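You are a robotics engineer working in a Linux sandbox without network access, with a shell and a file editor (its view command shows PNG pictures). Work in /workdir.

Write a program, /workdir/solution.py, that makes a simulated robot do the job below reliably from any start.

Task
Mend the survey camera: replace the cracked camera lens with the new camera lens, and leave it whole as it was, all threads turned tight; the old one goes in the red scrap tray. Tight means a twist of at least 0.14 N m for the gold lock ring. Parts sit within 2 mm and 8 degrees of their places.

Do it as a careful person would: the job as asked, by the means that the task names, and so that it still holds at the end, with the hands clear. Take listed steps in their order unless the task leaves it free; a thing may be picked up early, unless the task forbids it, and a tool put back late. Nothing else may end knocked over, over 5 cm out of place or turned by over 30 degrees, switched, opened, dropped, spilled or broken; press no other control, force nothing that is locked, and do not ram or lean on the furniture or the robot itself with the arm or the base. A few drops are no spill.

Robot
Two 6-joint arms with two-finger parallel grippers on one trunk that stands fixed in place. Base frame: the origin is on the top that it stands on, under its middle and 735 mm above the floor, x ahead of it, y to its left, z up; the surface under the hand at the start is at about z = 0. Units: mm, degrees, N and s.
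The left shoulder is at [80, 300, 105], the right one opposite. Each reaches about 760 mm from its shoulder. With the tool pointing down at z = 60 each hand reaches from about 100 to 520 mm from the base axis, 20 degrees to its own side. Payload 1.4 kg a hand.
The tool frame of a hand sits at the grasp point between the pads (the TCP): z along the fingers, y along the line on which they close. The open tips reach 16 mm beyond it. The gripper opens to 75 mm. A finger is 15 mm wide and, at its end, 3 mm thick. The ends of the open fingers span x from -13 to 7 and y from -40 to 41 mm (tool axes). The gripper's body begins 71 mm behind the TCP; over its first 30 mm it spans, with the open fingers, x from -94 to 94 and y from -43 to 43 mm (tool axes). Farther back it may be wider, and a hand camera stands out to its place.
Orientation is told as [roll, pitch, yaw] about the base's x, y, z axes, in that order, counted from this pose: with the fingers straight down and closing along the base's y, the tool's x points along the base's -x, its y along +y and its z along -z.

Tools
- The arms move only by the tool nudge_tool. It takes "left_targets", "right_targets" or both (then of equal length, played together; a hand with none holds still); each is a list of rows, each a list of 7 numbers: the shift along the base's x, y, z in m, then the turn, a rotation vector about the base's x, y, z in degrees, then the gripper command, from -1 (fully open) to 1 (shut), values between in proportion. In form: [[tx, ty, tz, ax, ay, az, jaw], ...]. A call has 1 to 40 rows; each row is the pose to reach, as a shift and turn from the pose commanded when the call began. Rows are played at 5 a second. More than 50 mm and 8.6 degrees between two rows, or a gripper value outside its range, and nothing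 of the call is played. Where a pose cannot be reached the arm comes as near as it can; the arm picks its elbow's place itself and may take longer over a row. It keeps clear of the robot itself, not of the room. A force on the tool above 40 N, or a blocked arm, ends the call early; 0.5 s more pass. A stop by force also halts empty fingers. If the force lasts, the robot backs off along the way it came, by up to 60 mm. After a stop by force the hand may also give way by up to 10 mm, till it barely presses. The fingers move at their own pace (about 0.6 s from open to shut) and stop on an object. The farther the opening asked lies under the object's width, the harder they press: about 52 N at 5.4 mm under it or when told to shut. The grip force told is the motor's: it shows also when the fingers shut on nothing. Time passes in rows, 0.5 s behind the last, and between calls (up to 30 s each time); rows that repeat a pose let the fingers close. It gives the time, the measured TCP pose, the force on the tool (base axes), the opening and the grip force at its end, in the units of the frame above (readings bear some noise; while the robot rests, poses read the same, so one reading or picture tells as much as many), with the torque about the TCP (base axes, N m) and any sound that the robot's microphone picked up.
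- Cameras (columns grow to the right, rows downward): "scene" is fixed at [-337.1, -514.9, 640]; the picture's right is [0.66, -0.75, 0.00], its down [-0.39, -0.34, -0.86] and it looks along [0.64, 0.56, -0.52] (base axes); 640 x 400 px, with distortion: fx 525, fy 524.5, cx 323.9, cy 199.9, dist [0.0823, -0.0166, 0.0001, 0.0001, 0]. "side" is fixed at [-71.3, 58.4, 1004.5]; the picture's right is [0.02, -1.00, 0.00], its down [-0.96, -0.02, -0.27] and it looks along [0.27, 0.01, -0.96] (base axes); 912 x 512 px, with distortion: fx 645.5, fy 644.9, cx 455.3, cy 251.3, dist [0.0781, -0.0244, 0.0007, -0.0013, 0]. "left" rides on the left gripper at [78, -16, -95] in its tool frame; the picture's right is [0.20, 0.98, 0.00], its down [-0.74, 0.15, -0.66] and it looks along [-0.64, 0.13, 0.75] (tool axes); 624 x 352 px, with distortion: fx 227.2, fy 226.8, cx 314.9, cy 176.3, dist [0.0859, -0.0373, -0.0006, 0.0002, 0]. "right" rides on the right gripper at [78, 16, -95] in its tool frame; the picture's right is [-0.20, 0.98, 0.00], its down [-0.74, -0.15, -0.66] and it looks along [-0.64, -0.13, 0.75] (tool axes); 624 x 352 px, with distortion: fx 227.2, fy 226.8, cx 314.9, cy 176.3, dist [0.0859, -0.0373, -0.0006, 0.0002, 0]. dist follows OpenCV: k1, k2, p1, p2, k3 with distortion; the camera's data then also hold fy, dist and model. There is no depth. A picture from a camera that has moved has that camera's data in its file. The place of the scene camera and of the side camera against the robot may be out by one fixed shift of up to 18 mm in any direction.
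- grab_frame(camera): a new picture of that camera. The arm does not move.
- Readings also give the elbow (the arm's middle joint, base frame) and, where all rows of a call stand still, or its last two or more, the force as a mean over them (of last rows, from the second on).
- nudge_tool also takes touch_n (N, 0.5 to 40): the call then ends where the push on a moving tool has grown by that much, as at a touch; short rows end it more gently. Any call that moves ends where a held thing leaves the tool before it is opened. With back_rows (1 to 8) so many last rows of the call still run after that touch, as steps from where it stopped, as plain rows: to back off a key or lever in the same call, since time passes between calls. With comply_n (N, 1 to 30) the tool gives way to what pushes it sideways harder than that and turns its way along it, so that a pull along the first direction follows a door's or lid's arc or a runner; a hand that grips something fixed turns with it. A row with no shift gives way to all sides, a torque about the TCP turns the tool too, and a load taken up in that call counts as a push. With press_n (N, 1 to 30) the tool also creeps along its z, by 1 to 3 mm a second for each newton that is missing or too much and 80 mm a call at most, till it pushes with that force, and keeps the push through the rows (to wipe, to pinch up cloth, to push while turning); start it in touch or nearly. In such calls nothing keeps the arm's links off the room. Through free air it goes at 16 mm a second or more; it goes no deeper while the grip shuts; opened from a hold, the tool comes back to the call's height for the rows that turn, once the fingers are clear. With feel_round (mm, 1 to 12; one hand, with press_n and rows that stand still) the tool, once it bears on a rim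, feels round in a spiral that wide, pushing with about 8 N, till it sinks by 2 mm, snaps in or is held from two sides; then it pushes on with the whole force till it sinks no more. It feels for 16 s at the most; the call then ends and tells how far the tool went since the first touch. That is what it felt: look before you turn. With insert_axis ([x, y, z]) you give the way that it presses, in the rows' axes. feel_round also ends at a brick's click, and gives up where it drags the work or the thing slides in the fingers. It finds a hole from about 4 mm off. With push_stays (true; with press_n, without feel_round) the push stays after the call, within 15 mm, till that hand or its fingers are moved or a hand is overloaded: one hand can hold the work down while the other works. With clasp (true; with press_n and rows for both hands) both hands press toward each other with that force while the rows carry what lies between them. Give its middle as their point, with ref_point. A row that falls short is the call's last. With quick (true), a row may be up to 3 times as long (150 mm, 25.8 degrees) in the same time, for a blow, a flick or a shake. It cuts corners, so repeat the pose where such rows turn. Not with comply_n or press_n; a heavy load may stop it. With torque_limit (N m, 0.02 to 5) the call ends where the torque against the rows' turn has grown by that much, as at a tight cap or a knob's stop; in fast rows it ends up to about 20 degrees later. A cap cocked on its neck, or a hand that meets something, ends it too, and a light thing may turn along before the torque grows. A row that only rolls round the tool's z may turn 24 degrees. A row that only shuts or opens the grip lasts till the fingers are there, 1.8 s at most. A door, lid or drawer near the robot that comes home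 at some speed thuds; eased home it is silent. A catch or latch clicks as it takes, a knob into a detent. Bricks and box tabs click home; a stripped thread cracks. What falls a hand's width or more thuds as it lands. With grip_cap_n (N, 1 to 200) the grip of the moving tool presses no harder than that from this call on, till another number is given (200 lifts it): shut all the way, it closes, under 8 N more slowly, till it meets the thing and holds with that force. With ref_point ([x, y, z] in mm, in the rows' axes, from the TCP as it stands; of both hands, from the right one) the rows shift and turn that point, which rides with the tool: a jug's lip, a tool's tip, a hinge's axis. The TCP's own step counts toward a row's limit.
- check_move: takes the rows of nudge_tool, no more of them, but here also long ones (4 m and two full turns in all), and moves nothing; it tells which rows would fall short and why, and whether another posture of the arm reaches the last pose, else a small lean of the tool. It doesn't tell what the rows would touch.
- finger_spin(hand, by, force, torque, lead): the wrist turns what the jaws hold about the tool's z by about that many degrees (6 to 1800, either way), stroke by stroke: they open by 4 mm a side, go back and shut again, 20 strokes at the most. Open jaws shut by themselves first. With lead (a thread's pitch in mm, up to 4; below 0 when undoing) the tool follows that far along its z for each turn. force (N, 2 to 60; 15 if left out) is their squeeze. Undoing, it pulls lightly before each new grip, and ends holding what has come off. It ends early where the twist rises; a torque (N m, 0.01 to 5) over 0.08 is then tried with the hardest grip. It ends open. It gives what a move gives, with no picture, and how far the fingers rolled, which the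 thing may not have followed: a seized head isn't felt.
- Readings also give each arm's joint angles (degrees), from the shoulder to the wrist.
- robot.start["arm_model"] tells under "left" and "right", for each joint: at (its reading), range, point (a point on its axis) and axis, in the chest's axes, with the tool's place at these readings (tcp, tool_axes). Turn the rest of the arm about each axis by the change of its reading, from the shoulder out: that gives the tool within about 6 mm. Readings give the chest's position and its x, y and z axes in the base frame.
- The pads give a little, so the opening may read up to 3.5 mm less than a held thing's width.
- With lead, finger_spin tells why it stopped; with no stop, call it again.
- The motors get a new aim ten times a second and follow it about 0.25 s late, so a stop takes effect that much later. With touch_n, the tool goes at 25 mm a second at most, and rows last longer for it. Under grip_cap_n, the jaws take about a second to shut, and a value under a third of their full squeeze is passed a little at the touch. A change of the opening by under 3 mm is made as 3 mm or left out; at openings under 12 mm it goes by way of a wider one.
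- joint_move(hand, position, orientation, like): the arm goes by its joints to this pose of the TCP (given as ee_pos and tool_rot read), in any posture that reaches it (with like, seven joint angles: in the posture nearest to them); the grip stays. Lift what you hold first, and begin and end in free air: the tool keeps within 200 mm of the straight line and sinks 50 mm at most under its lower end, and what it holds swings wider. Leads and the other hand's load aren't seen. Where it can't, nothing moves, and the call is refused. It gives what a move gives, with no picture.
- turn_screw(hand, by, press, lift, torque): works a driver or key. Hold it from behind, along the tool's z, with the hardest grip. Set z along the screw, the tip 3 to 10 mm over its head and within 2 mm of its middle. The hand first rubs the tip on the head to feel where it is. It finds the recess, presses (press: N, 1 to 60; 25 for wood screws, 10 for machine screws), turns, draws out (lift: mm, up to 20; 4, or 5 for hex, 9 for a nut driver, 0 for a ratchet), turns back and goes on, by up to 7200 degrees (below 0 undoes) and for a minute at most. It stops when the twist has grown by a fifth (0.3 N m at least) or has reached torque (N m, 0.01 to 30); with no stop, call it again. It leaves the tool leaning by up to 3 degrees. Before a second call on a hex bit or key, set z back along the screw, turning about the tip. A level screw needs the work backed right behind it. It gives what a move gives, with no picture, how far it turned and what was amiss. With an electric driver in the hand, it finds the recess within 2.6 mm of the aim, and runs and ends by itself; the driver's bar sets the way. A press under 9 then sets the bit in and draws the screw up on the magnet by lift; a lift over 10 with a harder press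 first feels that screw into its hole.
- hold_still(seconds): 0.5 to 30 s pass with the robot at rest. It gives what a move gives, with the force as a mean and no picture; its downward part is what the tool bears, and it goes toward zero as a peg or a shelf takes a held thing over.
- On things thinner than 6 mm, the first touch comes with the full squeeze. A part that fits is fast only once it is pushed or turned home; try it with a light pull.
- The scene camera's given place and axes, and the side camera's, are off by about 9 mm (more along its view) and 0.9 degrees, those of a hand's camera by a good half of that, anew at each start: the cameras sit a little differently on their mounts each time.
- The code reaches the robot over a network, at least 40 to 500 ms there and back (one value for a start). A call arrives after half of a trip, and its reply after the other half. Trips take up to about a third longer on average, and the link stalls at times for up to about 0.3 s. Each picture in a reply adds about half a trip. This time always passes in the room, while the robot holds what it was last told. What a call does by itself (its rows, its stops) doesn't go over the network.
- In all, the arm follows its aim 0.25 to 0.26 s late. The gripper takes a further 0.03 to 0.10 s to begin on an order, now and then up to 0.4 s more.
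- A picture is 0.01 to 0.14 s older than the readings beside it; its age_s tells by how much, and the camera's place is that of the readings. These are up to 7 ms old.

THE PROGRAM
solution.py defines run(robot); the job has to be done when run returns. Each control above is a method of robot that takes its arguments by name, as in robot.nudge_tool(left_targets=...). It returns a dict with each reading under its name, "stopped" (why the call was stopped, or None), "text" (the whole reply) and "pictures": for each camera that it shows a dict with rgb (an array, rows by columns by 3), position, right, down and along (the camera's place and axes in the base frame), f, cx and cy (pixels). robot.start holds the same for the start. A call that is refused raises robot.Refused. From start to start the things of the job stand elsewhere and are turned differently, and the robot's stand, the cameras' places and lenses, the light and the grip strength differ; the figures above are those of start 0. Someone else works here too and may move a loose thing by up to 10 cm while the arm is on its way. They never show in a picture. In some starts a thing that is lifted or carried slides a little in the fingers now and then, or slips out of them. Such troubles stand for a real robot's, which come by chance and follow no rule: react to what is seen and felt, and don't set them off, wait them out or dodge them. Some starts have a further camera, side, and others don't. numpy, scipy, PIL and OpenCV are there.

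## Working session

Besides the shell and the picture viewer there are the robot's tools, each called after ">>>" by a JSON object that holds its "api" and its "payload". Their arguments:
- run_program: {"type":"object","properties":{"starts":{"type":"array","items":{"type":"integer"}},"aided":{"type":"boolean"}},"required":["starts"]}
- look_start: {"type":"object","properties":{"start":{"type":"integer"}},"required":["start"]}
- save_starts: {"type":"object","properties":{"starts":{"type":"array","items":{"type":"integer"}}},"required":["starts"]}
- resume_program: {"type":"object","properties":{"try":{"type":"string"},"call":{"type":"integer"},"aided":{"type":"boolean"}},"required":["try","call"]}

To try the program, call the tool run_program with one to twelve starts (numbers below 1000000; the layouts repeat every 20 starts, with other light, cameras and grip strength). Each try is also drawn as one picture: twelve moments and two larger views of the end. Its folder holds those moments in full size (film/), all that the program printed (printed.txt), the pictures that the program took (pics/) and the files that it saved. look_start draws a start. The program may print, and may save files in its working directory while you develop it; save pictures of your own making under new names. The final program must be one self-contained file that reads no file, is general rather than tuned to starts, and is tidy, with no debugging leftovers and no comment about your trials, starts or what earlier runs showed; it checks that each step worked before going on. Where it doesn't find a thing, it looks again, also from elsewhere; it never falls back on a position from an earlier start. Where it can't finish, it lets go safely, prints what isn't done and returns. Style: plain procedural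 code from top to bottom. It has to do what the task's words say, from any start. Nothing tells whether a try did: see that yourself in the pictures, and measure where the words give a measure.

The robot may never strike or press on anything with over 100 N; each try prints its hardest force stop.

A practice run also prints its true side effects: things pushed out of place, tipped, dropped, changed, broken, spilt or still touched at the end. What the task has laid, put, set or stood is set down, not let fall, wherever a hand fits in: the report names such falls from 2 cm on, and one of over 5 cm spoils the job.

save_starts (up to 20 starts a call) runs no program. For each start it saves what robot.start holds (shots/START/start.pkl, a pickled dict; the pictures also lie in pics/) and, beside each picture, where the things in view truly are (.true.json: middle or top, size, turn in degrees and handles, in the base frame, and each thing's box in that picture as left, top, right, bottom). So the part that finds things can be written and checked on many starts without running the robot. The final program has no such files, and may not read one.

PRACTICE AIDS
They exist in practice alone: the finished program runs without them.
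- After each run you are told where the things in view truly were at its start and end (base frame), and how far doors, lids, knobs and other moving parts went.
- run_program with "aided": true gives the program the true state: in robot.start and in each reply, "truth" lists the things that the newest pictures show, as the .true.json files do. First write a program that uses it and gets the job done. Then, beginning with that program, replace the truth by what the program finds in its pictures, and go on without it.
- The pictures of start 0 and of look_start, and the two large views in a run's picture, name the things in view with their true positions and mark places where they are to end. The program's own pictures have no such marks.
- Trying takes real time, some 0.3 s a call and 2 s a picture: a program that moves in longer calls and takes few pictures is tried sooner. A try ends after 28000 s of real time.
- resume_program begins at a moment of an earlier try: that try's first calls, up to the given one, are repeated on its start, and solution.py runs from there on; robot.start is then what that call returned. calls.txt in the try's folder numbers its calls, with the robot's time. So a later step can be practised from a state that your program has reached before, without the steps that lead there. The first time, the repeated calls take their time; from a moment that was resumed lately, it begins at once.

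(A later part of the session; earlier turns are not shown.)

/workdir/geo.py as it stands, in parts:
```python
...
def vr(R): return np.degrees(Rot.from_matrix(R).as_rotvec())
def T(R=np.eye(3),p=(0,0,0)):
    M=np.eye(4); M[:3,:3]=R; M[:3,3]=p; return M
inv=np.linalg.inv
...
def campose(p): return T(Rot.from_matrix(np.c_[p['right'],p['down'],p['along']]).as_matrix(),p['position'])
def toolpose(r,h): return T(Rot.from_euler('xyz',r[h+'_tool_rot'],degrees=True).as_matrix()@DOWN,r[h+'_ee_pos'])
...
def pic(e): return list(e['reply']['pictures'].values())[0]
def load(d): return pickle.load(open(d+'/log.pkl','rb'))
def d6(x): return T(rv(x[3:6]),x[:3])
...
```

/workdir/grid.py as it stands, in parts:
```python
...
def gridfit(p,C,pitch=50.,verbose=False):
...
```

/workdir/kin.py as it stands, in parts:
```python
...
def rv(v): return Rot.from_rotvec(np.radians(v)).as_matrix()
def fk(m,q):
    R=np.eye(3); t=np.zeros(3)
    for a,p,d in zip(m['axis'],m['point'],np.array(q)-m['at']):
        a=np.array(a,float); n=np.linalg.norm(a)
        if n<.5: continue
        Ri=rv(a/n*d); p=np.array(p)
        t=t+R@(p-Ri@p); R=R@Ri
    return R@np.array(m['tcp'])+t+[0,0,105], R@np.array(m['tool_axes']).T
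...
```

View /workdir/v/a.png

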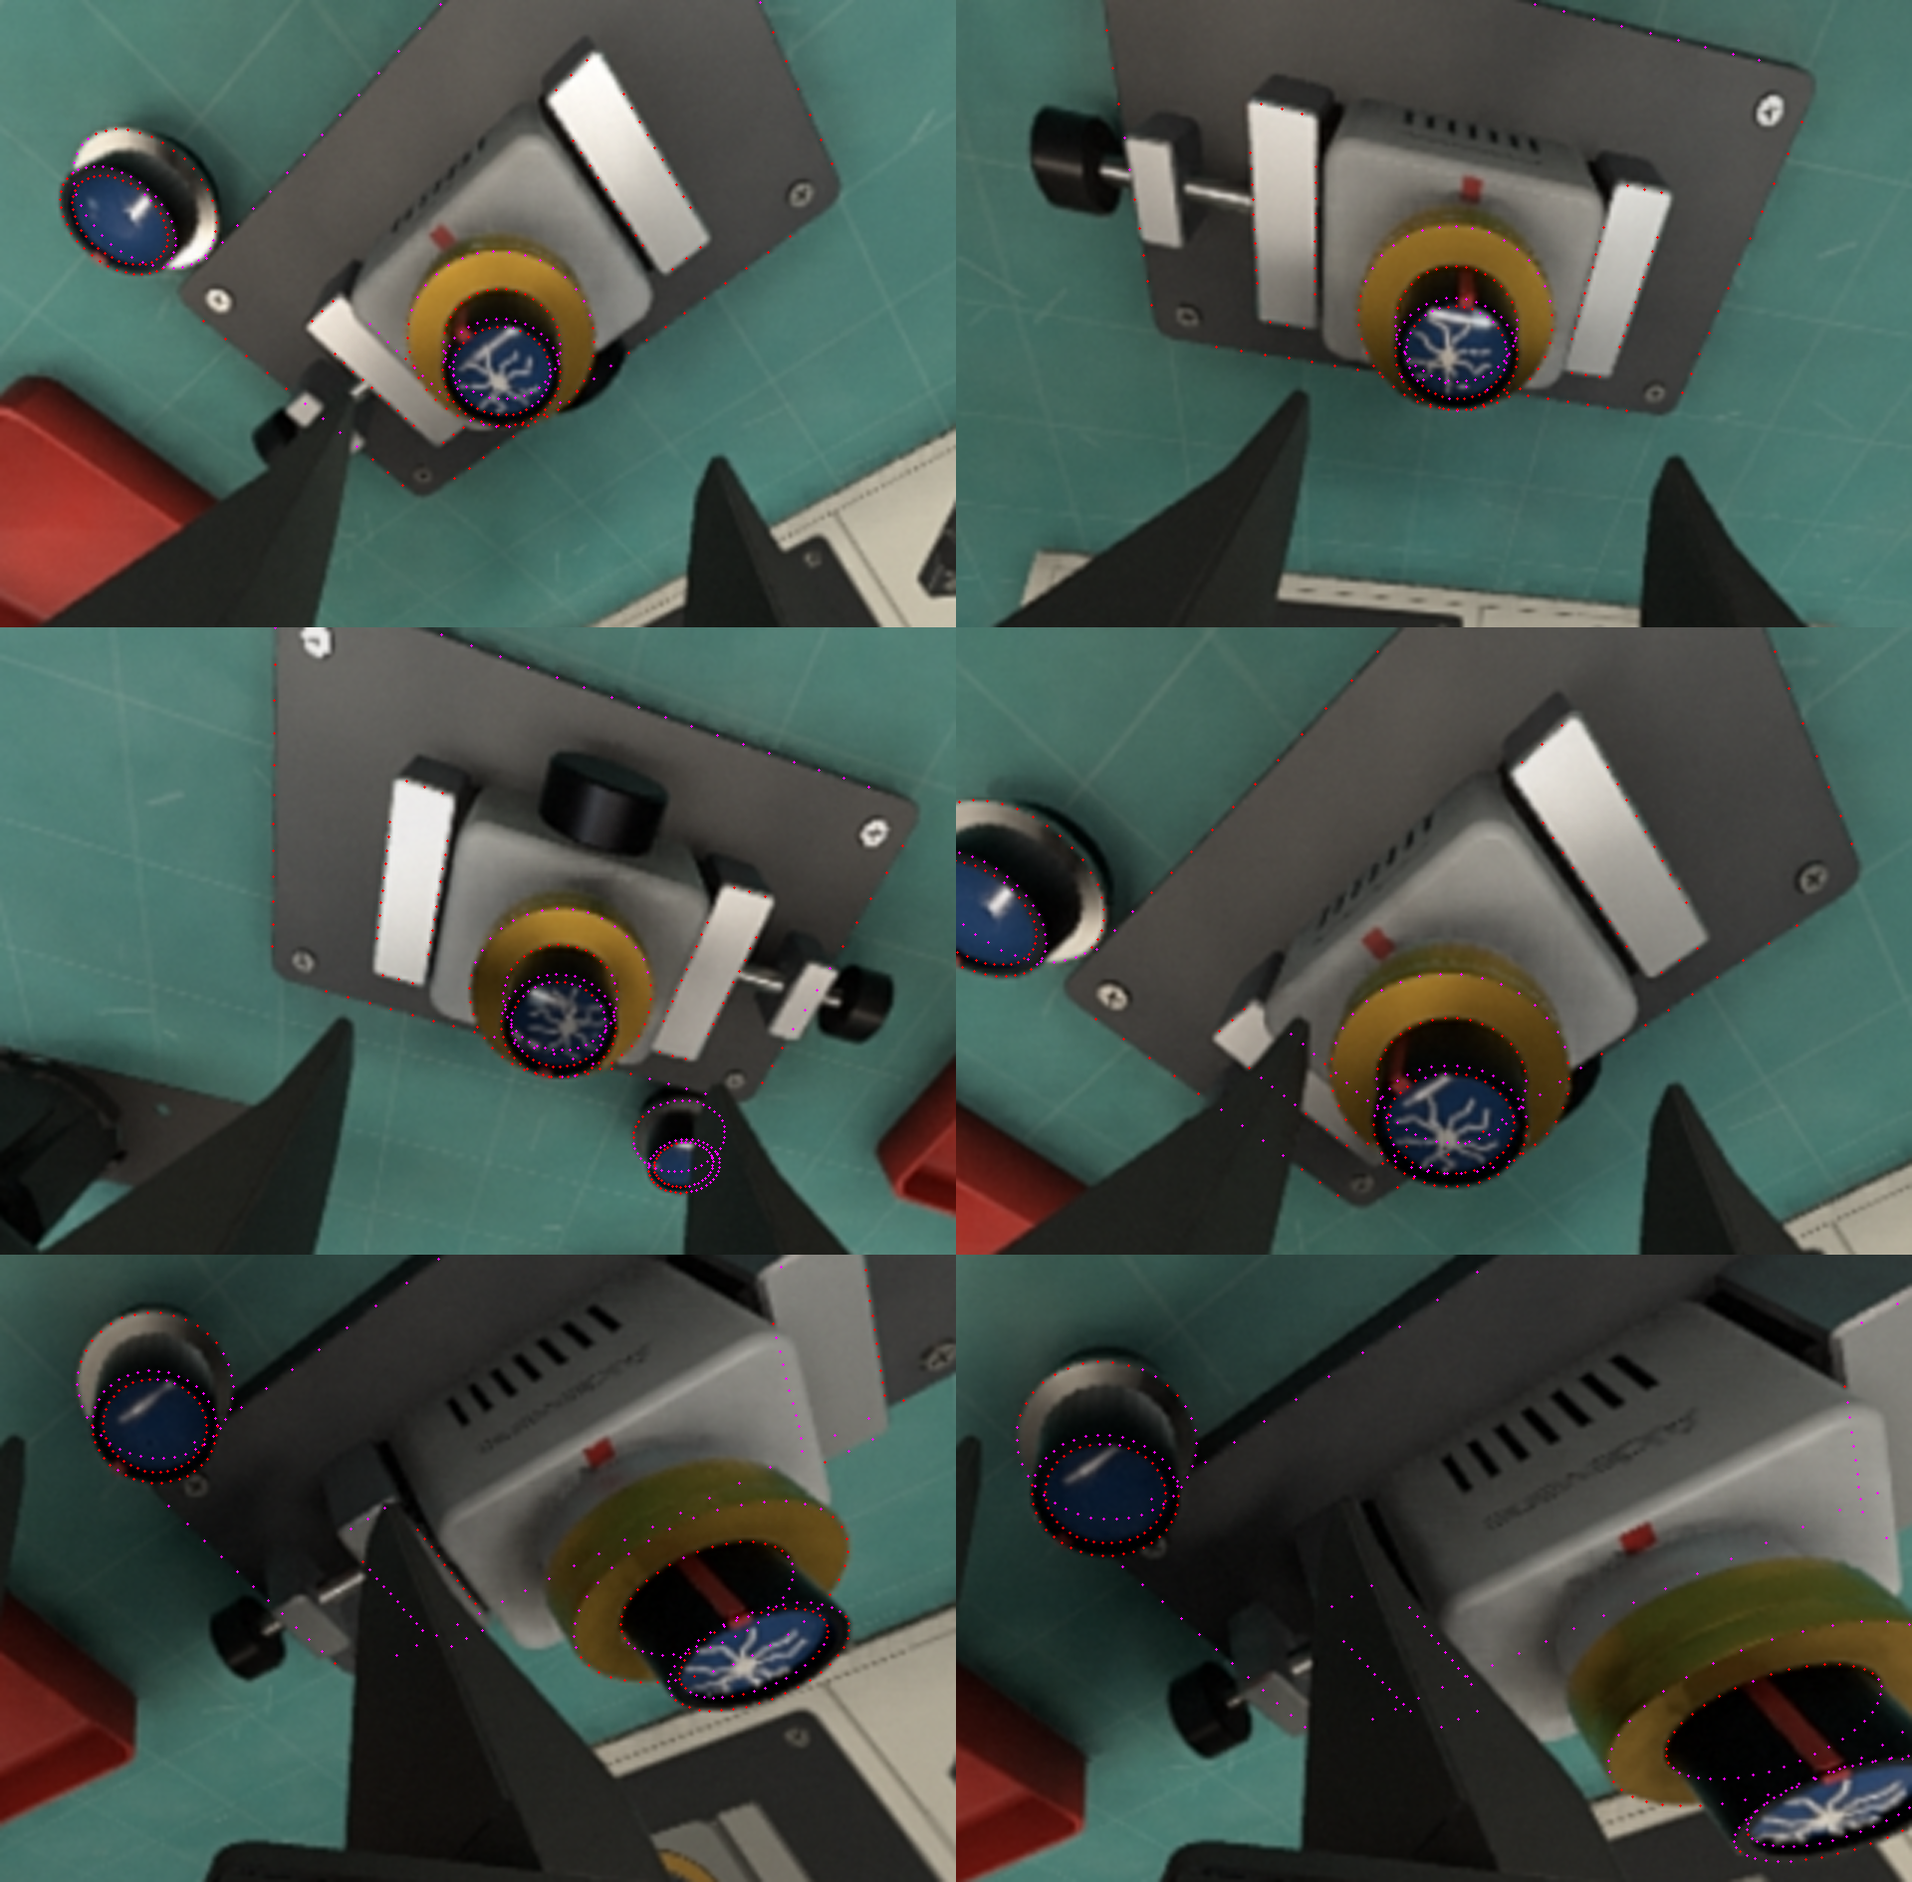

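```bash
cd /workdir; cat > t3.py <<'EOF'
from grid import *
import kin
X0={'left':d6([78.13,-16.11,-93.96,-34.35,-27.97,74.68]),'right':d6([77.94,16.11,-93.36,-29.52,-36.24,96.82])}
def cam(h,x): x=np.array(x); return T(rv(x[3:])@X0[h][:3,:3],X0[h][:3,3]+x[:3])
for run,st,h,idx,x in (('003_start0',0,'left',[0,5,6,7,8,9,10,11,12,13,14],[3.73,3.02,-8.99,-0.25,-0.02,0.08]),('004_start10',10,'left',[0,5,6,7,8,9,10,23],[-5.46,-0.29,5.44,0.06,-0.24,0.42]),('004_start10',10,'right',[11,16,17,18,19,20,21,22],[4.67,2.76,-3.1,0.06,-0.2,-0.34])):
    L=load('runs/'+run); m=pickle.load(open(f'shots/{st}/start.pkl','rb'))['arm_model'][h]
    D=[]
    for i in idx:
        p=pic(L[i]); M,_=gridfit(p,campose(p)); Tt=M@inv(cam(h,x)); Tt[0,3]-=5.2; Tr=toolpose(L[i]['reply'],h); q=np.array(L[i]['reply'][h+'_joint angles'])
        a,B=kin.fk(m,q)
        print(i,'err',Tt[:3,3]-Tr[:3,3],vr(Tt[:3,:3]@Tr[:3,:3].T),'fk-read',a-Tr[:3,3],vr(B@Tr[:3,:3].T),q); D.append((q,Tr,Tt))
    def f(z):
        r=[]
        for q,Tr,Tt in D:
            a,B=kin.fk(m,q); a2,B2=kin.fk(m,q+np.insert(z[:6],2,0))
            r+=list(Tr[:3,3]+a2-a+z[6:9]-Tt[:3,3])+list(4*vr(B2@B.T@Tr[:3,:3]@Tt[:3,:3].T))
        return np.r_[r,z[:6]*.05,z[6:]*.1]
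    r=least_squares(f,np.zeros(9)); print(r.x); print(r.fun[:-9].reshape(-1,6)/[1,1,1,4,4,4])
EOF
python3 t3.py
```

```text
0 err [0.26 2.13 1.59] [2.19 1.15 0.33] fk-read [ 0.29 -0.29  0.18] [-0.01 -0.09 -0.1 ] [  0.4  -1.9   0.  102.5  79.   89.5   0.6]
5 err [0.21 1.86 1.61] [2.19 1.14 0.3 ] fk-read [ 0.3  -0.36  0.12] [-0.01 -0.09 -0.  ] [  0.4  -1.9   0.  102.6  79.   89.5   0.7]
6 err [4.92 4.3  1.24] [ 2.66 -1.07  0.06] fk-read [ 0.15 -0.3  -0.26] [ 0.    0.01 -0.  ] [49.7  7.7  0.  90.6 81.7 90.  -0.1]
7 err [ 4.51  5.92 -0.19] [ 3.07 -0.82 -0.  ] fk-read [ 0.01 -0.2   0.35] [-0.   -0.05 -0.1 ] [42.9  4.6  0.  94.3 81.2 89.9 42.8]
8 err [5.76 5.4  2.08] [ 2.78 -1.16  0.37] fk-read [-0.48  0.27 -0.03] [ 0.01  0.05 -0.  ] [ 56.2   4.5   0.   94.4  81.2  89.9 -44.1]
9 err [5.82 6.58 1.62] [ 2.76 -1.25  0.39] fk-read [0.17 0.03 0.06] [0.   0.01 0.1 ] [ 59.1  -2.9   0.  101.8  81.3  89.9 -91. ]
10 err [5.47 6.51 0.73] [ 2.84 -1.18  0.28] fk-read [ 0.11 -0.27  0.19] [-0.03  0.05 -0.1 ] [  58.7   -6.9    0.   105.4   81.4   89.9 -117.3]
11 err [6.18 6.03 1.63] [ 2.83 -1.02  0.3 ] fk-read [ 0.03 -0.12  0.45] [-0.08 -0.06 -0.  ] [49.8  7.3  0.  96.8 75.6 89.9  0.1]
12 err [5.62 5.06 1.24] [ 2.87 -0.96  0.16] fk-read [-0.03 -0.12 -0.14] [ 0.    0.01 -0.  ] [ 49.6   8.1   0.  102.   70.2  89.9   0.1]
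13 err [8.38 5.55 0.14] [ 2.59 -1.95  0.08] fk-read [ 0.09 -0.28  0.39] [-0.1  -0.04 -0.  ] [69.  13.9  0.  99.5 66.8 90.  19.3]
14 err [ 8.45  5.38 -0.01] [ 2.59 -2.04  0.1 ] fk-read [-0.42 -0.07  0.03] [-0.05 -0.04 -0.  ] [ 68.8  15.2   0.  104.9  59.9  89.9  19.3]
[ 0.68 -0.05 -0.42  2.04  2.51  0.92  6.86 -1.96 -2.31]
[[-0.24 -0.01 -0.53  0.34  0.38 -0.1 ]
 [-0.19  0.26 -0.53  0.35  0.38 -0.07]
 [ 0.16  1.31 -0.01  0.15  0.13  0.16]
 [-0.07 -0.46 -0.24 -0.17  0.21  0.21]
 [ 0.31  0.54  0.16 -0.1  -0.09 -0.17]
 [ 1.08 -0.29  0.33 -0.14 -0.13 -0.2 ]
 [ 1.62 -0.06  0.42 -0.21 -0.18 -0.07]
 [-0.96 -0.57 -0.45 -0.03  0.08 -0.07]
 [-0.28  0.22  0.   -0.06  0.03  0.04]
 [-0.75 -0.43  0.4  -0.25  0.13  0.12]
 [-0.75 -0.48  0.46 -0.24  0.23  0.11]]
0 err [0.2  0.91 0.82] [ 1.5  -0.89  1.92] fk-read [ 0.25 -0.11  0.16] [-0.01 -0.02 -0.01] [ -6.6  -5.4   0.  106.7  78.8  89.7  -6.1]
5 err [0.02 1.28 1.05] [ 1.52 -0.94  1.98] fk-read [ 0.19 -0.06  0.17] [-0.01 -0.03 -0.01] [ -6.7  -5.6   0.  106.9  78.8  89.7  -6.5]
6 err [-1.42  0.55  2.5 ] [ 1.33 -0.76  1.76] fk-read [-0.24 -0.27 -0.23] [-0.04  0.12 -0.01] [ -7.3  -5.5   0.  106.1  79.   89.8 -86.7]
7 err [-0.89  0.01  1.97] [ 1.45 -0.86  2.02] fk-read [-0.02 -0.27  0.22] [ 0.01  0.07 -0.01] [ -7.4  -6.    0.  106.8  79.2  89.8 -48.9]
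8 err [0.99 2.95 0.67] [ 1.64 -0.82  2.42] fk-read [-0.16  0.25  0.17] [ 0.05  0.11 -0.01] [ -7.1  -5.6   0.  106.5  79.2  89.7  32.7]
9 err [0.48 4.46 0.15] [ 1.67 -0.68  2.32] fk-read [-0.16 -0.14  0.04] [ 0.  0. -0.] [ -7.2  -5.8   0.  107.1  79.1  89.7  73. ]
10 err [0.09 2.41 0.95] [ 1.57 -0.94  2.03] fk-read [-0.1   0.08 -0.02] [ 0.04 -0.01 -0.01] [ -7.4  -5.4   0.  105.9  79.2  89.8  -6.1]
23 err [-0.09 -2.8  -0.96] [ 0.76 -2.18  1.8 ] fk-read [-0.36 -0.01 -0.14] [ 0.05  0.13 -0.01] [49.8 25.4  0.  67.7 87.3 89.9 50. ]
[ 0.33  0.15 -1.82  0.72  1.52  2.34 -3.94 -0.58 -5.98]
[[-0.17  0.43  0.04  0.1   0.09  0.11]
 [-0.01  0.07 -0.17  0.08  0.14  0.05]
 [-0.26  2.03  0.13  0.27 -0.04  0.28]
 [-0.25  1.75 -0.09  0.16  0.08  0.  ]
 [-0.07 -1.19 -0.42 -0.02  0.03 -0.39]
 [ 1.   -1.74  0.02 -0.04 -0.11 -0.3 ]
 [-0.18 -1.04 -0.06  0.03  0.15 -0.  ]
 [-0.03 -0.31  0.6  -0.55  0.37  0.21]]
11 err [ 0.35 -3.22  1.81] [-1.98 -3.75  4.98] fk-read [ 0.01  0.09 -0.06] [-0.01  0.06 -0.  ] [ -6.9  -5.7   0.  106.2  79.4  89.7  -6.4]
16 err [ 0.22 -3.67  1.84] [-1.97 -3.84  4.88] fk-read [ 0.12  0.11 -0.08] [-0.   -0.04 -0.  ] [ -6.8  -5.6   0.  106.2  79.4  89.7  -6.7]
17 err [-3.81 -3.26  2.28] [-2.   -3.37  4.68] fk-read [ 0.05 -0.28  0.18] [ 0.01  0.01 -0.  ] [ -7.4  -5.    0.  106.3  79.1  89.8  71.8]
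18 err [-2.88 -4.36  1.83] [-2.12 -3.69  5.05] fk-read [-0.17  0.04 -0.03] [ 0.03 -0.06 -0.  ] [ -7.4  -5.5   0.  106.7  79.   89.8  34.1]
19 err [ 2.39 -2.1   3.65] [-2.05 -3.7   5.33] fk-read [ 0.32 -0.06  0.1 ] [ 0.02 -0.11  0.  ] [ -7.3  -6.7   0.  107.3  78.6  89.8 -47.4]
20 err [3.07 1.13 5.52] [-1.68 -3.74  5.05] fk-read [-0.15 -0.02  0.07] [-0.01 -0.01 -0.  ] [ -6.9  -5.7   0.  106.7  79.1  89.9 -87. ]
21 err [ 0.63 -3.19  1.9 ] [-2.04 -3.71  4.99] fk-read [-0.14  0.02 -0.14] [ 0.03  0.06 -0.  ] [ -7.1  -5.5   0.  106.5  79.2  89.8  -8.5]
22 err [ 16.62 -15.3    0.94] [ 1.13 -0.25  0.51] fk-read [-0.3   0.1   0.08] [-0.08  0.03 -0.01] [ 39.4  -6.4   0.   99.1  70.8  70.8 -47.7]
[  2.31  -8.3   24.15 -19.24   1.43  -2.09  29.39  -8.35  79.04]
[[ 0.84 -0.44 -0.59  0.16  0.54 -0.63]
 [ 0.85 -0.02 -0.57  0.15  0.63 -0.52]
 [ 0.66  2.59 -0.14  0.17  0.19 -0.31]
 [ 1.06  1.77 -0.85  0.28  0.51 -0.69]
 [ 0.97 -0.54 -1.33  0.18  0.51 -1.  ]
 [ 0.65 -1.82 -0.83 -0.13  0.53 -0.7 ]
 [ 0.07 -0.32 -0.51  0.22  0.51 -0.62]
 [-5.4  -1.14  4.02  0.02 -4.14  3.2 ]]
```

```bash
mkdir -p /workdir/src; cd /workdir; cat > src/10_base.py <<'EOF'
import cv2
import numpy as np
from numpy.linalg import inv, norm
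from scipy.optimize import least_squares, minimize
from scipy.spatial.transform import Rotation

HANDS = ("left", "right")
DOWN = np.diag([-1.0, 1.0, -1.0, 1.0])
FULL_GAP = 75.0
GRID = 50.0

LENS_TOP, LENS_RADIUS, GLASS_Z, GLASS_RADIUS = 38.65, 14.5, 37.5, 12.03
FLANGE_Z, FLANGE_RADIUS = 18.6, 19.6
RING_TOP, RING_RADIUS, BORE_RADIUS = 14.0, 24.6, 15.4
LENS_SEAT, RING_SEAT = 63.3, 72.45

state = {}


class Failed(Exception):
    """A step did not work and could not be put right."""


# ---------------------------------------------------------------- geometry

def frame(place=(0, 0, 0), turn=(0, 0, 0)):
    """4 x 4 pose from a place (mm) and a rotation vector (degrees)."""
    pose = np.eye(4)
    pose[:3, :3] = cv2.Rodrigues(np.radians(np.array(turn, float)))[0]
    pose[:3, 3] = place
    return pose


def turn_of(pose):
    return Rotation.from_matrix(pose[:3, :3]).as_rotvec(degrees=True)


def yaw_of(pose):
    return np.degrees(np.arctan2(-pose[0, 1], pose[1, 1]))


def tilt_of(pose):
    return np.degrees(np.arccos(np.clip(pose[2, 2], -1, 1)))


def wrap(angle):
    return (angle + 180) % 360 - 180


def upright(place, yaw=0.0):
    return frame(place, (0, 0, yaw))


def shifted(pose, shift):
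    return frame(shift) @ pose


def raised(pose, height):
    return shifted(pose, (0, 0, height))


def turned(pose, turn, about):
    """The pose, turned in the room's axes about a point."""
    return frame(about, turn) @ frame(-np.asarray(about)) @ pose


def apply(pose, points):
    return np.asarray(points, float) @ pose[:3, :3].T + pose[:3, 3]


def lattice(*axes):
    return np.stack(np.meshgrid(*axes, indexing="ij"), -1).reshape(-1, len(axes)).astype(float)


def span(half, step):
    return np.arange(-half, half + 1e-6, step)


def circle(radius, z, count=48):
    """Points and tangents of a level circle, counter-clockwise."""
    angle = np.arange(count) * 2 * np.pi / count
    cos, sin = np.cos(angle), np.sin(angle)
    return np.c_[radius * cos, radius * sin, np.full(count, z)], np.c_[-sin, cos, 0 * cos]


def line(start, end, count, inset=0.1):
    """Points and tangents of a straight edge, without its very ends."""
    start, end = np.array(start, float), np.array(end, float)
    along = np.linspace(inset, 1 - inset, count)[:, None]
    return start + along * (end - start), np.tile((end - start) / norm(end - start), (count, 1))


def joined(edges):
    return np.vstack([e[0] for e in edges]), np.vstack([e[1] for e in edges])


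def rectangle(half_x, half_y, z, step, inset=0.1, y=0.0):
    corners = [np.array([sx * half_x, y + sy * half_y, z]) for sx, sy in ((1, -1), (1, 1), (-1, 1), (-1, -1))]
    sides = zip(corners, corners[1:] + corners[:1])
    return joined([line(a, b, max(2, int(norm(b - a) / step)), inset) for a, b in sides])


def drum(radius, low, high):
    return np.vstack([circle(radius, low, 24)[0], circle(radius, high, 24)[0]])

EOF
cat > src/20_cam.py <<'EOF'

# ---------------------------------------------------------------- pictures

MIXES = {"light": (0.34, 0.33, 0.33), "grey": (1, -0.6, -0.4), "gold": (0.7, 0.3, -1),
         "blue": (-0.5, -0.5, 1), "red": (1, -0.8, -0.2)}


def given_pose(picture):
    pose = frame(picture["position"])
    axes = np.c_[picture["right"], picture["down"], picture["along"]]
    pose[:3, :3] = Rotation.from_matrix(axes).as_matrix()
    return pose


def make_shot(picture, pose):
    """A picture together with its camera's pose and a mask of what the hand hides."""
    rgb = np.asarray(picture["rgb"], np.float32)
    return {"rgb": rgb, "pose": pose, "hidden": np.zeros(rgb.shape[:2], np.uint8),
            "focal": np.array([picture["f"], picture.get("fy", picture["f"])]),
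            "centre": np.array([picture["cx"], picture["cy"]]),
            "dist": np.array(picture.get("dist", np.zeros(5)), float)}


def channel(shot, name):
    """One mix of the colours; a leading minus gives its negative."""
    if name not in shot:
        mix = np.float32(MIXES[name.lstrip("-")]) * (-1 if name[0] == "-" else 1)
        shot[name] = cv2.GaussianBlur(shot["rgb"] @ mix, (0, 0), 0.6)
    return shot[name]


def project(shot, points):
    seen = (points - shot["pose"][:3, 3]) @ shot["pose"][:3, :3]
    depth = np.maximum(seen[..., 2], 1.0)
    x, y = seen[..., 0] / depth, seen[..., 1] / depth
    k1, k2, p1, p2, k3 = shot["dist"]
    r2 = np.minimum(x * x + y * y, 2.6)
    gain = 1 + r2 * (k1 + r2 * (k2 + r2 * k3))
    bent = np.stack([x * gain + 2 * p1 * x * y + p2 * (r2 + 2 * x * x),
                     y * gain + 2 * p2 * x * y + p1 * (r2 + 2 * y * y)], -1)
    return np.clip(bent * shot["focal"] + shot["centre"], -9999, 9999)


def rays(shot, pixels):
    """Viewing directions of pixels, in the camera's axes."""
    flat = ((pixels - shot["centre"]) / shot["focal"]).reshape(-1, 1, 2)
    flat = cv2.undistortPointsIter(flat, np.eye(3), shot["dist"], None, None, (cv2.TERM_CRITERIA_COUNT, 20, 0))
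    return np.c_[flat.reshape(-1, 2), np.ones(len(flat))]


def on_level(pose, directions, z=0.0):
    """Where rays from a camera at this pose meet a level plane."""
    ways = directions @ pose[:3, :3].T
    return pose[:2, 3] + ways[:, :2] * ((z - pose[2, 3]) / np.minimum(ways[:, 2], -1e-3))[:, None]


def sample(image, pixels, outside=0.0):
    """The image's values at pixels, given as an array of any shape."""
    flat = pixels.reshape(-1, 2).astype(np.float32)
    table = np.resize(flat, (len(flat) // 1024 + 1, 1024, 2))
    values = cv2.remap(image, table, None, cv2.INTER_LINEAR, borderMode=cv2.BORDER_CONSTANT, borderValue=outside)
    return values.reshape(-1)[:len(flat)].reshape(pixels.shape[:-1])


def covered(shot, solids, grow=2):
    """Mask of what the hand and these convex solids (point sets) hide."""
    mask = shot["hidden"].copy()
    for solid in solids:
        hull = cv2.convexHull(np.round(project(shot, solid)).astype(np.int32))
        cv2.fillConvexPoly(mask, hull, 1)
        cv2.polylines(mask, [hull], True, 1, 2 * grow)
    return mask


# ---------------------------------------------------------------- the mat's grid

def mat_pixels(shot):
    red, green, blue = cv2.split(cv2.GaussianBlur(shot["rgb"], (0, 0), 1.0))
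    return (green - red > 0.17 * green) & (blue - red > 0.08 * green) & (blue < 1.35 * green) & (green > 45)


def grid_marks(shot):
    """Pixels on thin bright lines of the mat, with their normals and strengths."""
    smooth = cv2.GaussianBlur(np.log(shot["rgb"] @ np.float32([0.5, 0.35, 0.15]) + 10), (0, 0), 1.1)
    gx, gy, xx, yy, xy = (cv2.Sobel(smooth, -1, a, b) / scale
                          for a, b, scale in ((1, 0, 8), (0, 1, 8), (2, 0, 4), (0, 2, 4), (1, 1, 4)))
    root = np.sqrt((xx - yy) ** 2 / 4 + xy ** 2)
    across, along = (xx + yy) / 2 - root, (xx + yy) / 2 + root
    angle = 0.5 * np.arctan2(2 * xy, xx - yy) + np.pi / 2
    crest = -(gx * np.cos(angle) + gy * np.sin(angle)) / np.minimum(across, -1e-9)
    strength = -across - np.abs(along)
    mat = (mat_pixels(shot) & (shot["hidden"] == 0)).astype(np.uint8)
    mat = cv2.erode(mat, np.ones((7, 7), np.uint8), borderValue=0)
    rows, cols = np.nonzero((mat > 0) & (np.abs(crest) < 0.6) & (strength > 0))
    best = np.argsort(-strength[rows, cols])[:int(np.clip(mat.sum() // 22, 1, 5000))]
    rows, cols = rows[best], cols[best]
    normals = np.c_[np.cos(angle[rows, cols]), np.sin(angle[rows, cols])]
    return np.c_[cols, rows] + normals * crest[rows, cols, None], normals, strength[rows, cols]


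def pose_from_grid(shot):
    """The camera's true pose, read off the mat's grid near the expected one; None if the grid does not tell."""
    guess = shot["pose"]
    pixels, normals, strength = grid_marks(shot)
    if len(pixels) < 300:
        return None
    marks, aside = rays(shot, pixels), rays(shot, pixels + normals)
    spots = on_level(guess, marks)
    way = on_level(guess, rays(shot, pixels + normals[:, ::-1] * [-1, 1])) - spots
    angle = np.arctan2(way[:, 1], way[:, 0])
    keep = (np.abs(np.sin(2 * angle)) < 0.6) & (norm(spots - guess[:2, 3], axis=1) < 2.2 * guess[2, 3] + 40)
    axis = (np.abs(np.cos(angle)) > 0.707).astype(int)[keep]
    if min(np.sum(axis == 0), np.sum(axis == 1)) < 80:
        return None
    marks, aside, index = marks[keep], aside[keep], np.arange(len(axis))
    weight = np.minimum(strength[keep], np.percentile(strength[keep], 85)) ** 1.5
    weight /= weight.sum()

    def varied(pose, shift, turn):
        return shifted(turned(pose, turn, pose[:3, 3]), shift)

    def phases(x):
        waves = weight * np.exp(2j * np.pi / GRID * on_level(varied(guess, (0, 0, x[3]), x[:3]), marks)[index, axis])
        return np.array([waves[axis == 0].sum(), waves[axis == 1].sum()])

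    def disorder(x):
        return -np.abs(phases(x)).sum() + (x[3] / 150) ** 2

    best = None
    for first in [(0, 0, 0, 0)] + [(a, b, c, 0) for a in (-3, 3) for b in (-3, 3) for c in (-3, 3)]:
        simplex = first + np.vstack([np.zeros(4), np.diag([1.2, 1.2, 1.2, 5])])
        found = minimize(disorder, first, method="Nelder-Mead",
                         options={"initial_simplex": simplex, "xatol": 0.05, "fatol": 1e-3})
        if best is None or found.fun < best.fun:
            best = found
        if best.fun < -0.8:
            break
    phase = np.angle(phases(best.x)) * GRID / (2 * np.pi)
    origin = state.get("grid origin", phase)
    pose = varied(guess, (*((origin - phase + GRID / 2) % GRID - GRID / 2), best.x[3]), best.x[:3])
    for scale in (1.5, 0.7, 0.4):
        spots = on_level(pose, marks)[index, axis]
        lines = np.round((spots - origin[axis]) / GRID) * GRID + origin[axis]
        pixel = np.abs(on_level(pose, aside)[index, axis] - spots) + 1e-6
        near = np.abs(spots - lines) < 4 * scale * pixel
        if min(np.sum(near & (axis == 0)), np.sum(near & (axis == 1))) < 50:
            return None
        found = least_squares(lambda x: ((on_level(varied(pose, x[:3], x[3:]), marks)[index, axis] - lines) / pixel)[near],
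                              np.zeros(6), loss="cauchy", f_scale=scale)
        pose = varied(pose, found.x[:3], found.x[3:])
    spread = np.sqrt(np.diag(inv(found.jac.T @ found.jac + 1e-9 * np.eye(6))))
    shot["grid"] = (weight[near].sum(), near.sum(), spread[:3].max(), spread[3:].max())
    if weight[near].sum() < 0.5 or spread[:3].max() > 1.0 or norm(turn_of(pose @ inv(guess))) > 12:
        return None
    state["grid origin"] = origin
    return pose

EOF
cat > src/30_fit.py <<'EOF'

# ---------------------------------------------------------------- outlines of the things
# An outline is a list of (colour mix, points, tangents, solids that may hide them), in the thing's own frame.
# Seen from outside, the mix is higher to the left of each tangent.

def facing(edge, eye, sign):
    """The part of a level, counter-clockwise edge on the eye's side (sign 1) or on the far side (sign -1)."""
    points, tangents = edge
    keep = sign * np.sum((eye - points)[:, :2] * tangents[:, 1::-1] * [1, -1], axis=1) > 0
    return points[keep], tangents[keep]


def flanks(radius, low, high, eye, count):
    """The two straight edges of an upright cylinder's silhouette."""
    bearing = np.arctan2(eye[1], eye[0])
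    half = np.arccos(radius / max(np.hypot(eye[0], eye[1]), radius + 1e-3))
    ends = [(radius * np.cos(bearing + s * half), radius * np.sin(bearing + s * half)) for s in (1, -1)]
    return joined([line((*ends[0], low), (*ends[0], high), count), line((*ends[1], high), (*ends[1], low), count)])


def finger_outline(gap):
    edges = []
    for side in (1, -1):
        corners = [(7.3, 20.26, -42), (7.05, 7.52, -10.8), (6.82, 2.87, 16.37), (6.82, 0, 16.37),
                   (-6.33, 0, 15.92), (-50.43, 2.27, -35)]
        corners = [(x, side * (y + gap / 2), z) for x, y, z in corners]
        for a, b, count, inset in zip(corners, corners[1:], (12, 12, 3, 5, 16), (0.1, 0.12, 0.3, 0.2, 0.06)):
            edges.append(line(a, b, count, inset) if side > 0 else line(b, a, count, inset))
    return [("-light", *joined(edges), [])]


def hand_solids(gap):
    """The fingers and the gripper's body, in the tool's frame."""
    tip = [(7, 0, 16.5), (7, 3, 16.5), (-6.5, 0, 16), (-6.5, 3, 16), (7, 0, -11), (7, 7.7, -11), (-30, 0, -11)]
    root = [(7, 0, -11), (7, 7.7, -11), (-30, 0, -11), (8, 0, -72), (8, 33, -72), (-80, 0, -72), (8, 24, -48)]
    fingers = [(np.array(part) + [0, gap / 2, 0]) * [1, side, 1] for part in (tip, root) for side in (1, -1)]
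    return fingers + [lattice((-90, 10), (-60, 60), (-68, -85))]


def lens_outline(eye):
    barrel = drum(LENS_RADIUS, FLANGE_Z, LENS_TOP)
    return [("blue", *facing(circle(GLASS_RADIUS, GLASS_Z, 60), eye, -1), []),
            ("-light", *facing(circle(LENS_RADIUS, LENS_TOP, 60), eye, -1), []),
            ("-light", *flanks(LENS_RADIUS, FLANGE_Z + 2, LENS_TOP, eye, 8), []),
            ("-light", *facing(circle(LENS_RADIUS, FLANGE_Z, 48), eye, 1), []),
            ("grey", *circle(FLANGE_RADIUS, FLANGE_Z, 60), [barrel])]


def ring_outline(eye, lens_top=None):
    """lens_top: how far above the ring's foot a lens that stands in it ends."""
    barrel = [] if lens_top is None else [drum(LENS_RADIUS, RING_TOP, max(lens_top, RING_TOP))]
    return [("gold", *facing(circle(RING_RADIUS - 0.2, RING_TOP, 80), eye, -1), barrel),
            ("-gold", *facing(circle(BORE_RADIUS, RING_TOP, 60), eye, 1), []),
            ("gold", *facing(circle(RING_RADIUS, 0, 80), eye, 1), []),
            ("gold", *flanks(RING_RADIUS + 0.2, 0, RING_TOP, eye, 5), [])]


def vise_outline(eye):
    body = lattice((-33, 33), (-39, 39), (12, 58))
    tower = drum(RING_RADIUS + 1, 58, LENS_SEAT + LENS_TOP)
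    jaws = [lattice((-30, 30), (y - 9, y + 9), (12, 44)) for y in (-49, 49)]
    screw = lattice((-16, 16), (-120, -58), (12, 44))
    return [("grey", *facing(rectangle(59.67, 99.67, 11.75, 5), eye, -1), [body, tower, screw] + jaws),
            ("grey", *facing(rectangle(59.9, 99.9, 0.3, 5), eye, 1), [screw]),
            ("light", *rectangle(29.3, 8.28, 44.2, 4, 0.15, 48.93), [body, tower]),
            ("light", *rectangle(29.3, 8.28, 44.2, 4, 0.15, -48.93), [body, tower])]


# ---------------------------------------------------------------- fitting outlines to a picture

def visible_edges(shot, pose, outline, solids=()):
    """Per colour mix: the unhidden points of an outline at this pose, their pixels and outward normals."""
    parts = []
    height, width = shot["hidden"].shape
    for mix, points, tangents, own in outline(apply(inv(pose), shot["pose"][:3, 3])):
        if len(points) == 0:
            continue
        pixels = project(shot, apply(pose, points))
        way = project(shot, apply(pose, points + 0.1 * tangents)) - pixels
        normals = way[:, ::-1] * [-1, 1] / (norm(way, axis=1, keepdims=True) + 1e-9)
        mask = covered(shot, [apply(pose, solid) for solid in own] + list(solids))
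        keep = (sample(mask, pixels, 1) == 0) & np.all((pixels > 4) & (pixels < [width - 5, height - 5]), axis=1)
        if keep.any():
            parts.append((mix, points[keep], pixels[keep], normals[keep]))
    return parts


def nearest_edges(image, pixels, normals, reach):
    """Along each normal, how far off the best falling edge lies, and its strength."""
    steps = span(reach + 1, 0.5)
    across = steps[None, :, None] * normals[:, None]
    profile = sum(sample(image, (pixels + k * normals[:, ::-1] * [-1, 1])[:, None] + across, np.nan) for k in (-1, 0, 1))
    fall = np.nan_to_num(profile[:, :-2] - profile[:, 2:]) / 3
    peak = (fall[:, 1:-1] >= fall[:, 2:]) & (fall[:, 1:-1] >= fall[:, :-2])
    score = np.where(peak, fall[:, 1:-1], 0) * np.exp(-0.5 * (steps[2:-2] / reach) ** 2)
    best, index = score.argmax(axis=1) + 1, np.arange(len(pixels))
    before, top, after = (fall[index, best + k] for k in (-1, 0, 1))
    fine = 0.25 * np.clip((before - after) / np.minimum(before - 2 * top + after, -1e-6), -1, 1)
    return steps[best + 1] + fine, np.where(score.max(axis=1) > 0, top, 0)


def best_shift(shot, pose, outline, shifts, solids=()):
    """The pose, moved by that one of the shifts under which its outline lies best on edges."""
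    score = np.zeros(len(shifts))
    for mix, points, _, normals in visible_edges(shot, pose, outline, solids):
        image = cv2.GaussianBlur(channel(shot, mix), (0, 0), 1.0)
        pixels = project(shot, apply(pose, points)[None] + shifts[:, None])
        score += np.clip(sample(image, pixels - 1.5 * normals) - sample(image, pixels + 1.5 * normals), -20, 20).sum(axis=1)
    return shifted(pose, shifts[score.argmax()])


def fit(shot, guess, outline, leeway, solids=(), pivot=(0, 0, 0), reaches=(4, 2.5, 1.5)):
    """Fit an outline to the picture's edges; gives the pose and the share of the outline that lies on edges.

    leeway: how far the guess may be out, along and about the thing's own axes at the pivot (0 holds it).
    """
    leeway, pivot = np.array(leeway, float), np.array(pivot, float)
    free = leeway > 0
    x, share = np.zeros(free.sum()), 0.0

    def placed(x):
        change = np.zeros(6)
        change[free] = x
        return guess @ frame(pivot + change[:3], change[3:]) @ frame(-pivot)

    for reach in reaches:
        parts = visible_edges(shot, placed(x), outline, solids)
        if sum(len(part[1]) for part in parts) < 15:
            return placed(x), 0.0
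        points, pixels, normals = (np.vstack([part[k] for part in parts]) for k in (1, 2, 3))
        offset, strength = np.hstack([nearest_edges(channel(shot, part[0]), part[2], part[3], reach) for part in parts])
        hits, weight = pixels + normals * offset[:, None], np.clip((strength - 2) / 5, 0, 1)

        def misses(x):
            return np.sum((project(shot, apply(placed(x), points)) - hits) * normals, axis=1)

        def cost(x):
            miss = misses(x) / (0.25 * reach)
            return np.r_[weight * np.sign(miss) * np.sqrt(np.log1p(miss ** 2)), x / leeway[free]]

        x = least_squares(cost, x, max_nfev=25).x
        share = np.mean((np.abs(misses(x)) < 0.8) & (weight > 0.3))
    return placed(x), share

EOF
cat > src/40_move.py <<'EOF'

# ---------------------------------------------------------------- the hands

def note(reply):
    state["reply"] = reply
    return reply


def read_pose(hand):
    """The tool's pose as the motors tell it."""
    pose = frame(state["reply"][hand + "_ee_pos"])
    pose[:3, :3] = Rotation.from_euler("xyz", state["reply"][hand + "_tool_rot"], degrees=True).as_matrix()
    return pose @ DOWN


def tool_pose(hand):
    """The tool's true pose: the reading, mended by what the last picture showed."""
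    read = read_pose(hand)
    return shifted(turned(read, state[hand]["turn error"], read[:3, 3]), state[hand]["shift error"])


def gap_of(hand):
    return state["reply"][hand + "_finger_gap"]


def look(hand):
    """A picture from the hand's camera; the grid in it tells where the hand truly is."""
    arm = state[hand]
    tool = tool_pose(hand)
    shot = make_shot(state["robot"].grab_frame(camera=hand)["pictures"][hand], tool @ arm["mount"])
    if arm["calibrated"]:
        shot["hidden"] = covered(shot, [apply(tool, solid) for solid in hand_solids(gap_of(hand))])
    pose = pose_from_grid(shot)
    shot["sure"] = pose is not None
    if shot["sure"]:
        shot["pose"] = pose
        tool, read = pose @ inv(arm["mount"]), read_pose(hand)
        arm["shift error"], arm["turn error"] = tool[:3, 3] - read[:3, 3], turn_of(tool @ inv(read))
    return shot


def calibrate(hand):
    """Find how the hand's camera sits on its mount, from the open fingers in its picture."""
    arm = state[hand]
    shot = make_shot(state["robot"].grab_frame(camera=hand)["pictures"][hand], np.eye(4))
    fingers = finger_outline(gap_of(hand))
    tool = best_shift(shot, inv(arm["mount"]), lambda eye: fingers, lattice(span(12, 1), span(12, 1), span(26, 2)))
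    tool, share = fit(shot, tool, lambda eye: fingers, (5, 5, 5, 0.4, 0.4, 0.4), pivot=arm["mount"][:3, 3])
    if share > 0.7:
        arm["mount"], arm["calibrated"] = inv(tool), True
    return arm["calibrated"]


def play(hand, poses, **options):
    """Send the tool through these true poses, one row each."""
    now = tool_pose(hand)
    jaw = 1 - 2 * state[hand]["gap"] / FULL_GAP
    rows = [[*map(float, (pose[:3, 3] - now[:3, 3]) / 1000), *map(float, turn_of(pose @ inv(now))), jaw] for pose in poses]
    return note(state["robot"].nudge_tool(**{hand + "_targets": rows}, **options))


def between(start, end, step=20.0, turn_step=7.0):
    """Poses along the straight way, the start left out."""
    shift, turn = end[:3, 3] - start[:3, 3], turn_of(end @ inv(start))
    count = int(np.ceil(max(norm(shift) / step, norm(turn) / turn_step, 1)))
    return [shifted(turned(start, turn * k / count, start[:3, 3]), shift * k / count) for k in range(1, count + 1)]


def go(hand, goal, step=20.0, **options):
    poses = between(tool_pose(hand), goal, step)
    return play(hand, poses + poses[-1:], **options)


def set_gap(hand, gap, **options):
    state[hand]["gap"] = gap
    return play(hand, [tool_pose(hand)] * 3, **options)


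def begin(robot):
    state.clear()
    state["robot"] = robot
    note(robot.start)
    for hand in HANDS:
        mount = inv(read_pose(hand)) @ given_pose(robot.start["pictures"][hand])
        state[hand] = {"mount": mount, "calibrated": False, "gap": FULL_GAP,
                       "shift error": np.zeros(3), "turn error": np.zeros(3)}

EOF
cat > src/dev.py <<'EOF'

# ---- dev
import pickle, time, traceback
np.set_printoptions(suppress=True,precision=2,linewidth=220)
LOG=[]
class Proxy:
    def __init__(s,r): s.r=r; s.start=r.start; s.Refused=r.Refused; s.n=0; s.truth=r.start.get('truth')
    def __getattr__(s,name):
        def f(**k):
            r=getattr(s.r,name)(**k); s.n+=1
            if r.get('truth'): s.truth=r['truth']
            LOG.append(dict(n=s.n,name=name,args=k,reply=r)); return r
        return f
_look=look
SHOTS=[]
def look(hand,tag=''):
    s=_look(hand)
    SHOTS.append(dict(tag=tag or state.get('tag',''),n=state['robot'].n,hand=hand,rgb=s['rgb'].astype(np.uint8),**{k:s[k] for k in('pose','focal','centre','dist','sure')},hidden=np.packbits(s['hidden']),grid=s.get('grid'),mount=state[hand]['mount'],gap=gap_of(hand),read=read_pose(hand),q=state['reply'][hand+'_joint angles'],truth=state['robot'].truth,fits=[]))
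    return s
def truth(name):
    for o in state['robot'].truth or []:
        if o['name'].startswith(name): return o
def tstr(name):
    o=truth(name); return '%s %s yaw %s tilt %s'%(name,o['centre'],o['yaw'],o['tilt']) if o else name+' ?'
def show(h,tag=''):
    r=state['reply']; T=tool_pose(h)
    print('#%d'%state['robot'].n,tag,'t',r['clock'],'true',T[:3,3],'rot',Rotation.from_matrix((T@DOWN)[:3,:3]).as_euler('xyz',degrees=True),'F',r[h+'_ft_force'],'T',r[h+'_ft_torque'],'gap',r[h+'_finger_gap'],r[h+'_finger_force'],'stop',r['stopped'],{k:v for k,v in r.items() if 'sound' in k or 'heard' in k} or '')
def pstr(P): return '%s rot %s'%(P[:3,3],Rotation.from_matrix(P[:3,:3]).as_euler('xyz',degrees=True))
def dump():
    pickle.dump(SHOTS,open('shots.pkl','wb'))
    pickle.dump([{**e,'reply':{k:v for k,v in e['reply'].items() if k!='pictures'}} for e in LOG],open('calls.pkl','wb'))
def devrun(robot,f):
    LOG.clear(); SHOTS.clear()
    try: f(Proxy(robot))
    except Exception: print(traceback.format_exc())
    finally: dump()
def grasp(place,yaw,lean=0,depth=0):
    return upright(place,yaw)@frame(turn=(0,-lean,0))@DOWN@frame((0,0,-depth))
def servo(h,goal,n=3,tol=.7):
    go(h,goal); s=look(h)
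    for i in range(n):
        e=inv(goal)@tool_pose(h)
        if norm(e[:3,3])<tol and norm(turn_of(e))<.6: break
        go(h,goal)
    return s
EOF
cat > src/exp.py <<'EOF'
def exp(robot):
    begin(robot); h='left'
    go(h,grasp((260,300,150),0)); print(calibrate(h),pstr(state[h]['mount'])); look(h); print(state['grid origin'])
    c=np.array([230,100,0.])
    go(h,grasp(c+[0,0,145],-50)); s=look(h); show(h)
    V=best_shift(s,upright(c),vise_outline,lattice(span(15,1),span(15,1),[0]))
    V,sh=fit(s,V,vise_outline,(5,5,0,0,0,3)); print('vise',pstr(V),sh); c=V[:3,3]
    def ring(s,z):
        ol=lambda e:ring_outline(e,102-z)
        P=best_shift(s,upright(c+[0,0,z]),ol,lattice([0],[0],span(6,.5)))
        P,sh=fit(s,P,ol,(3,3,3,5,5,0)); print('   ring',pstr(P),round(sh,2),tstr('gold'),s.get('grid')); return P
    ring(s,RING_SEAT)
    G=lambda yaw,z=0:grasp(c+[0,0,RING_SEAT+7+z],yaw,0,9.5)
    servo(h,raised(G(-90),25)); s=servo(h,G(-90)); show(h); ring(s,RING_SEAT)
    z=0
    for k in range(8):
        set_gap(h,0,grip_cap_n=30); show(h,'shut')
        for a in (-80,-50,-10) if k==0 else (-10,):
            go(h,G(a,z+.3)); show(h,'turn'); print(state['reply']['text'] if k==0 and a==-80 else '',end='')
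        s=look(h); show(h,'seen'); P=ring(s,RING_SEAT+z)
        set_gap(h,62); s=look(h); P=ring(s,RING_SEAT+z); z=P[2,3]-RING_SEAT
        servo(h,G(-90,z)); show(h,'back')
def run(robot): devrun(robot,exp)
EOF
cat > mk.sh <<'EOF'
#!/bin/bash
cd /workdir; cat src/[0-9]*.py src/dev.py src/${1:-exp}.py > solution.py; python3 -c "import ast;ast.parse(open('solution.py').read())"
EOF
chmod +x mk.sh; ./mk.sh
```

```text
(no output)
```

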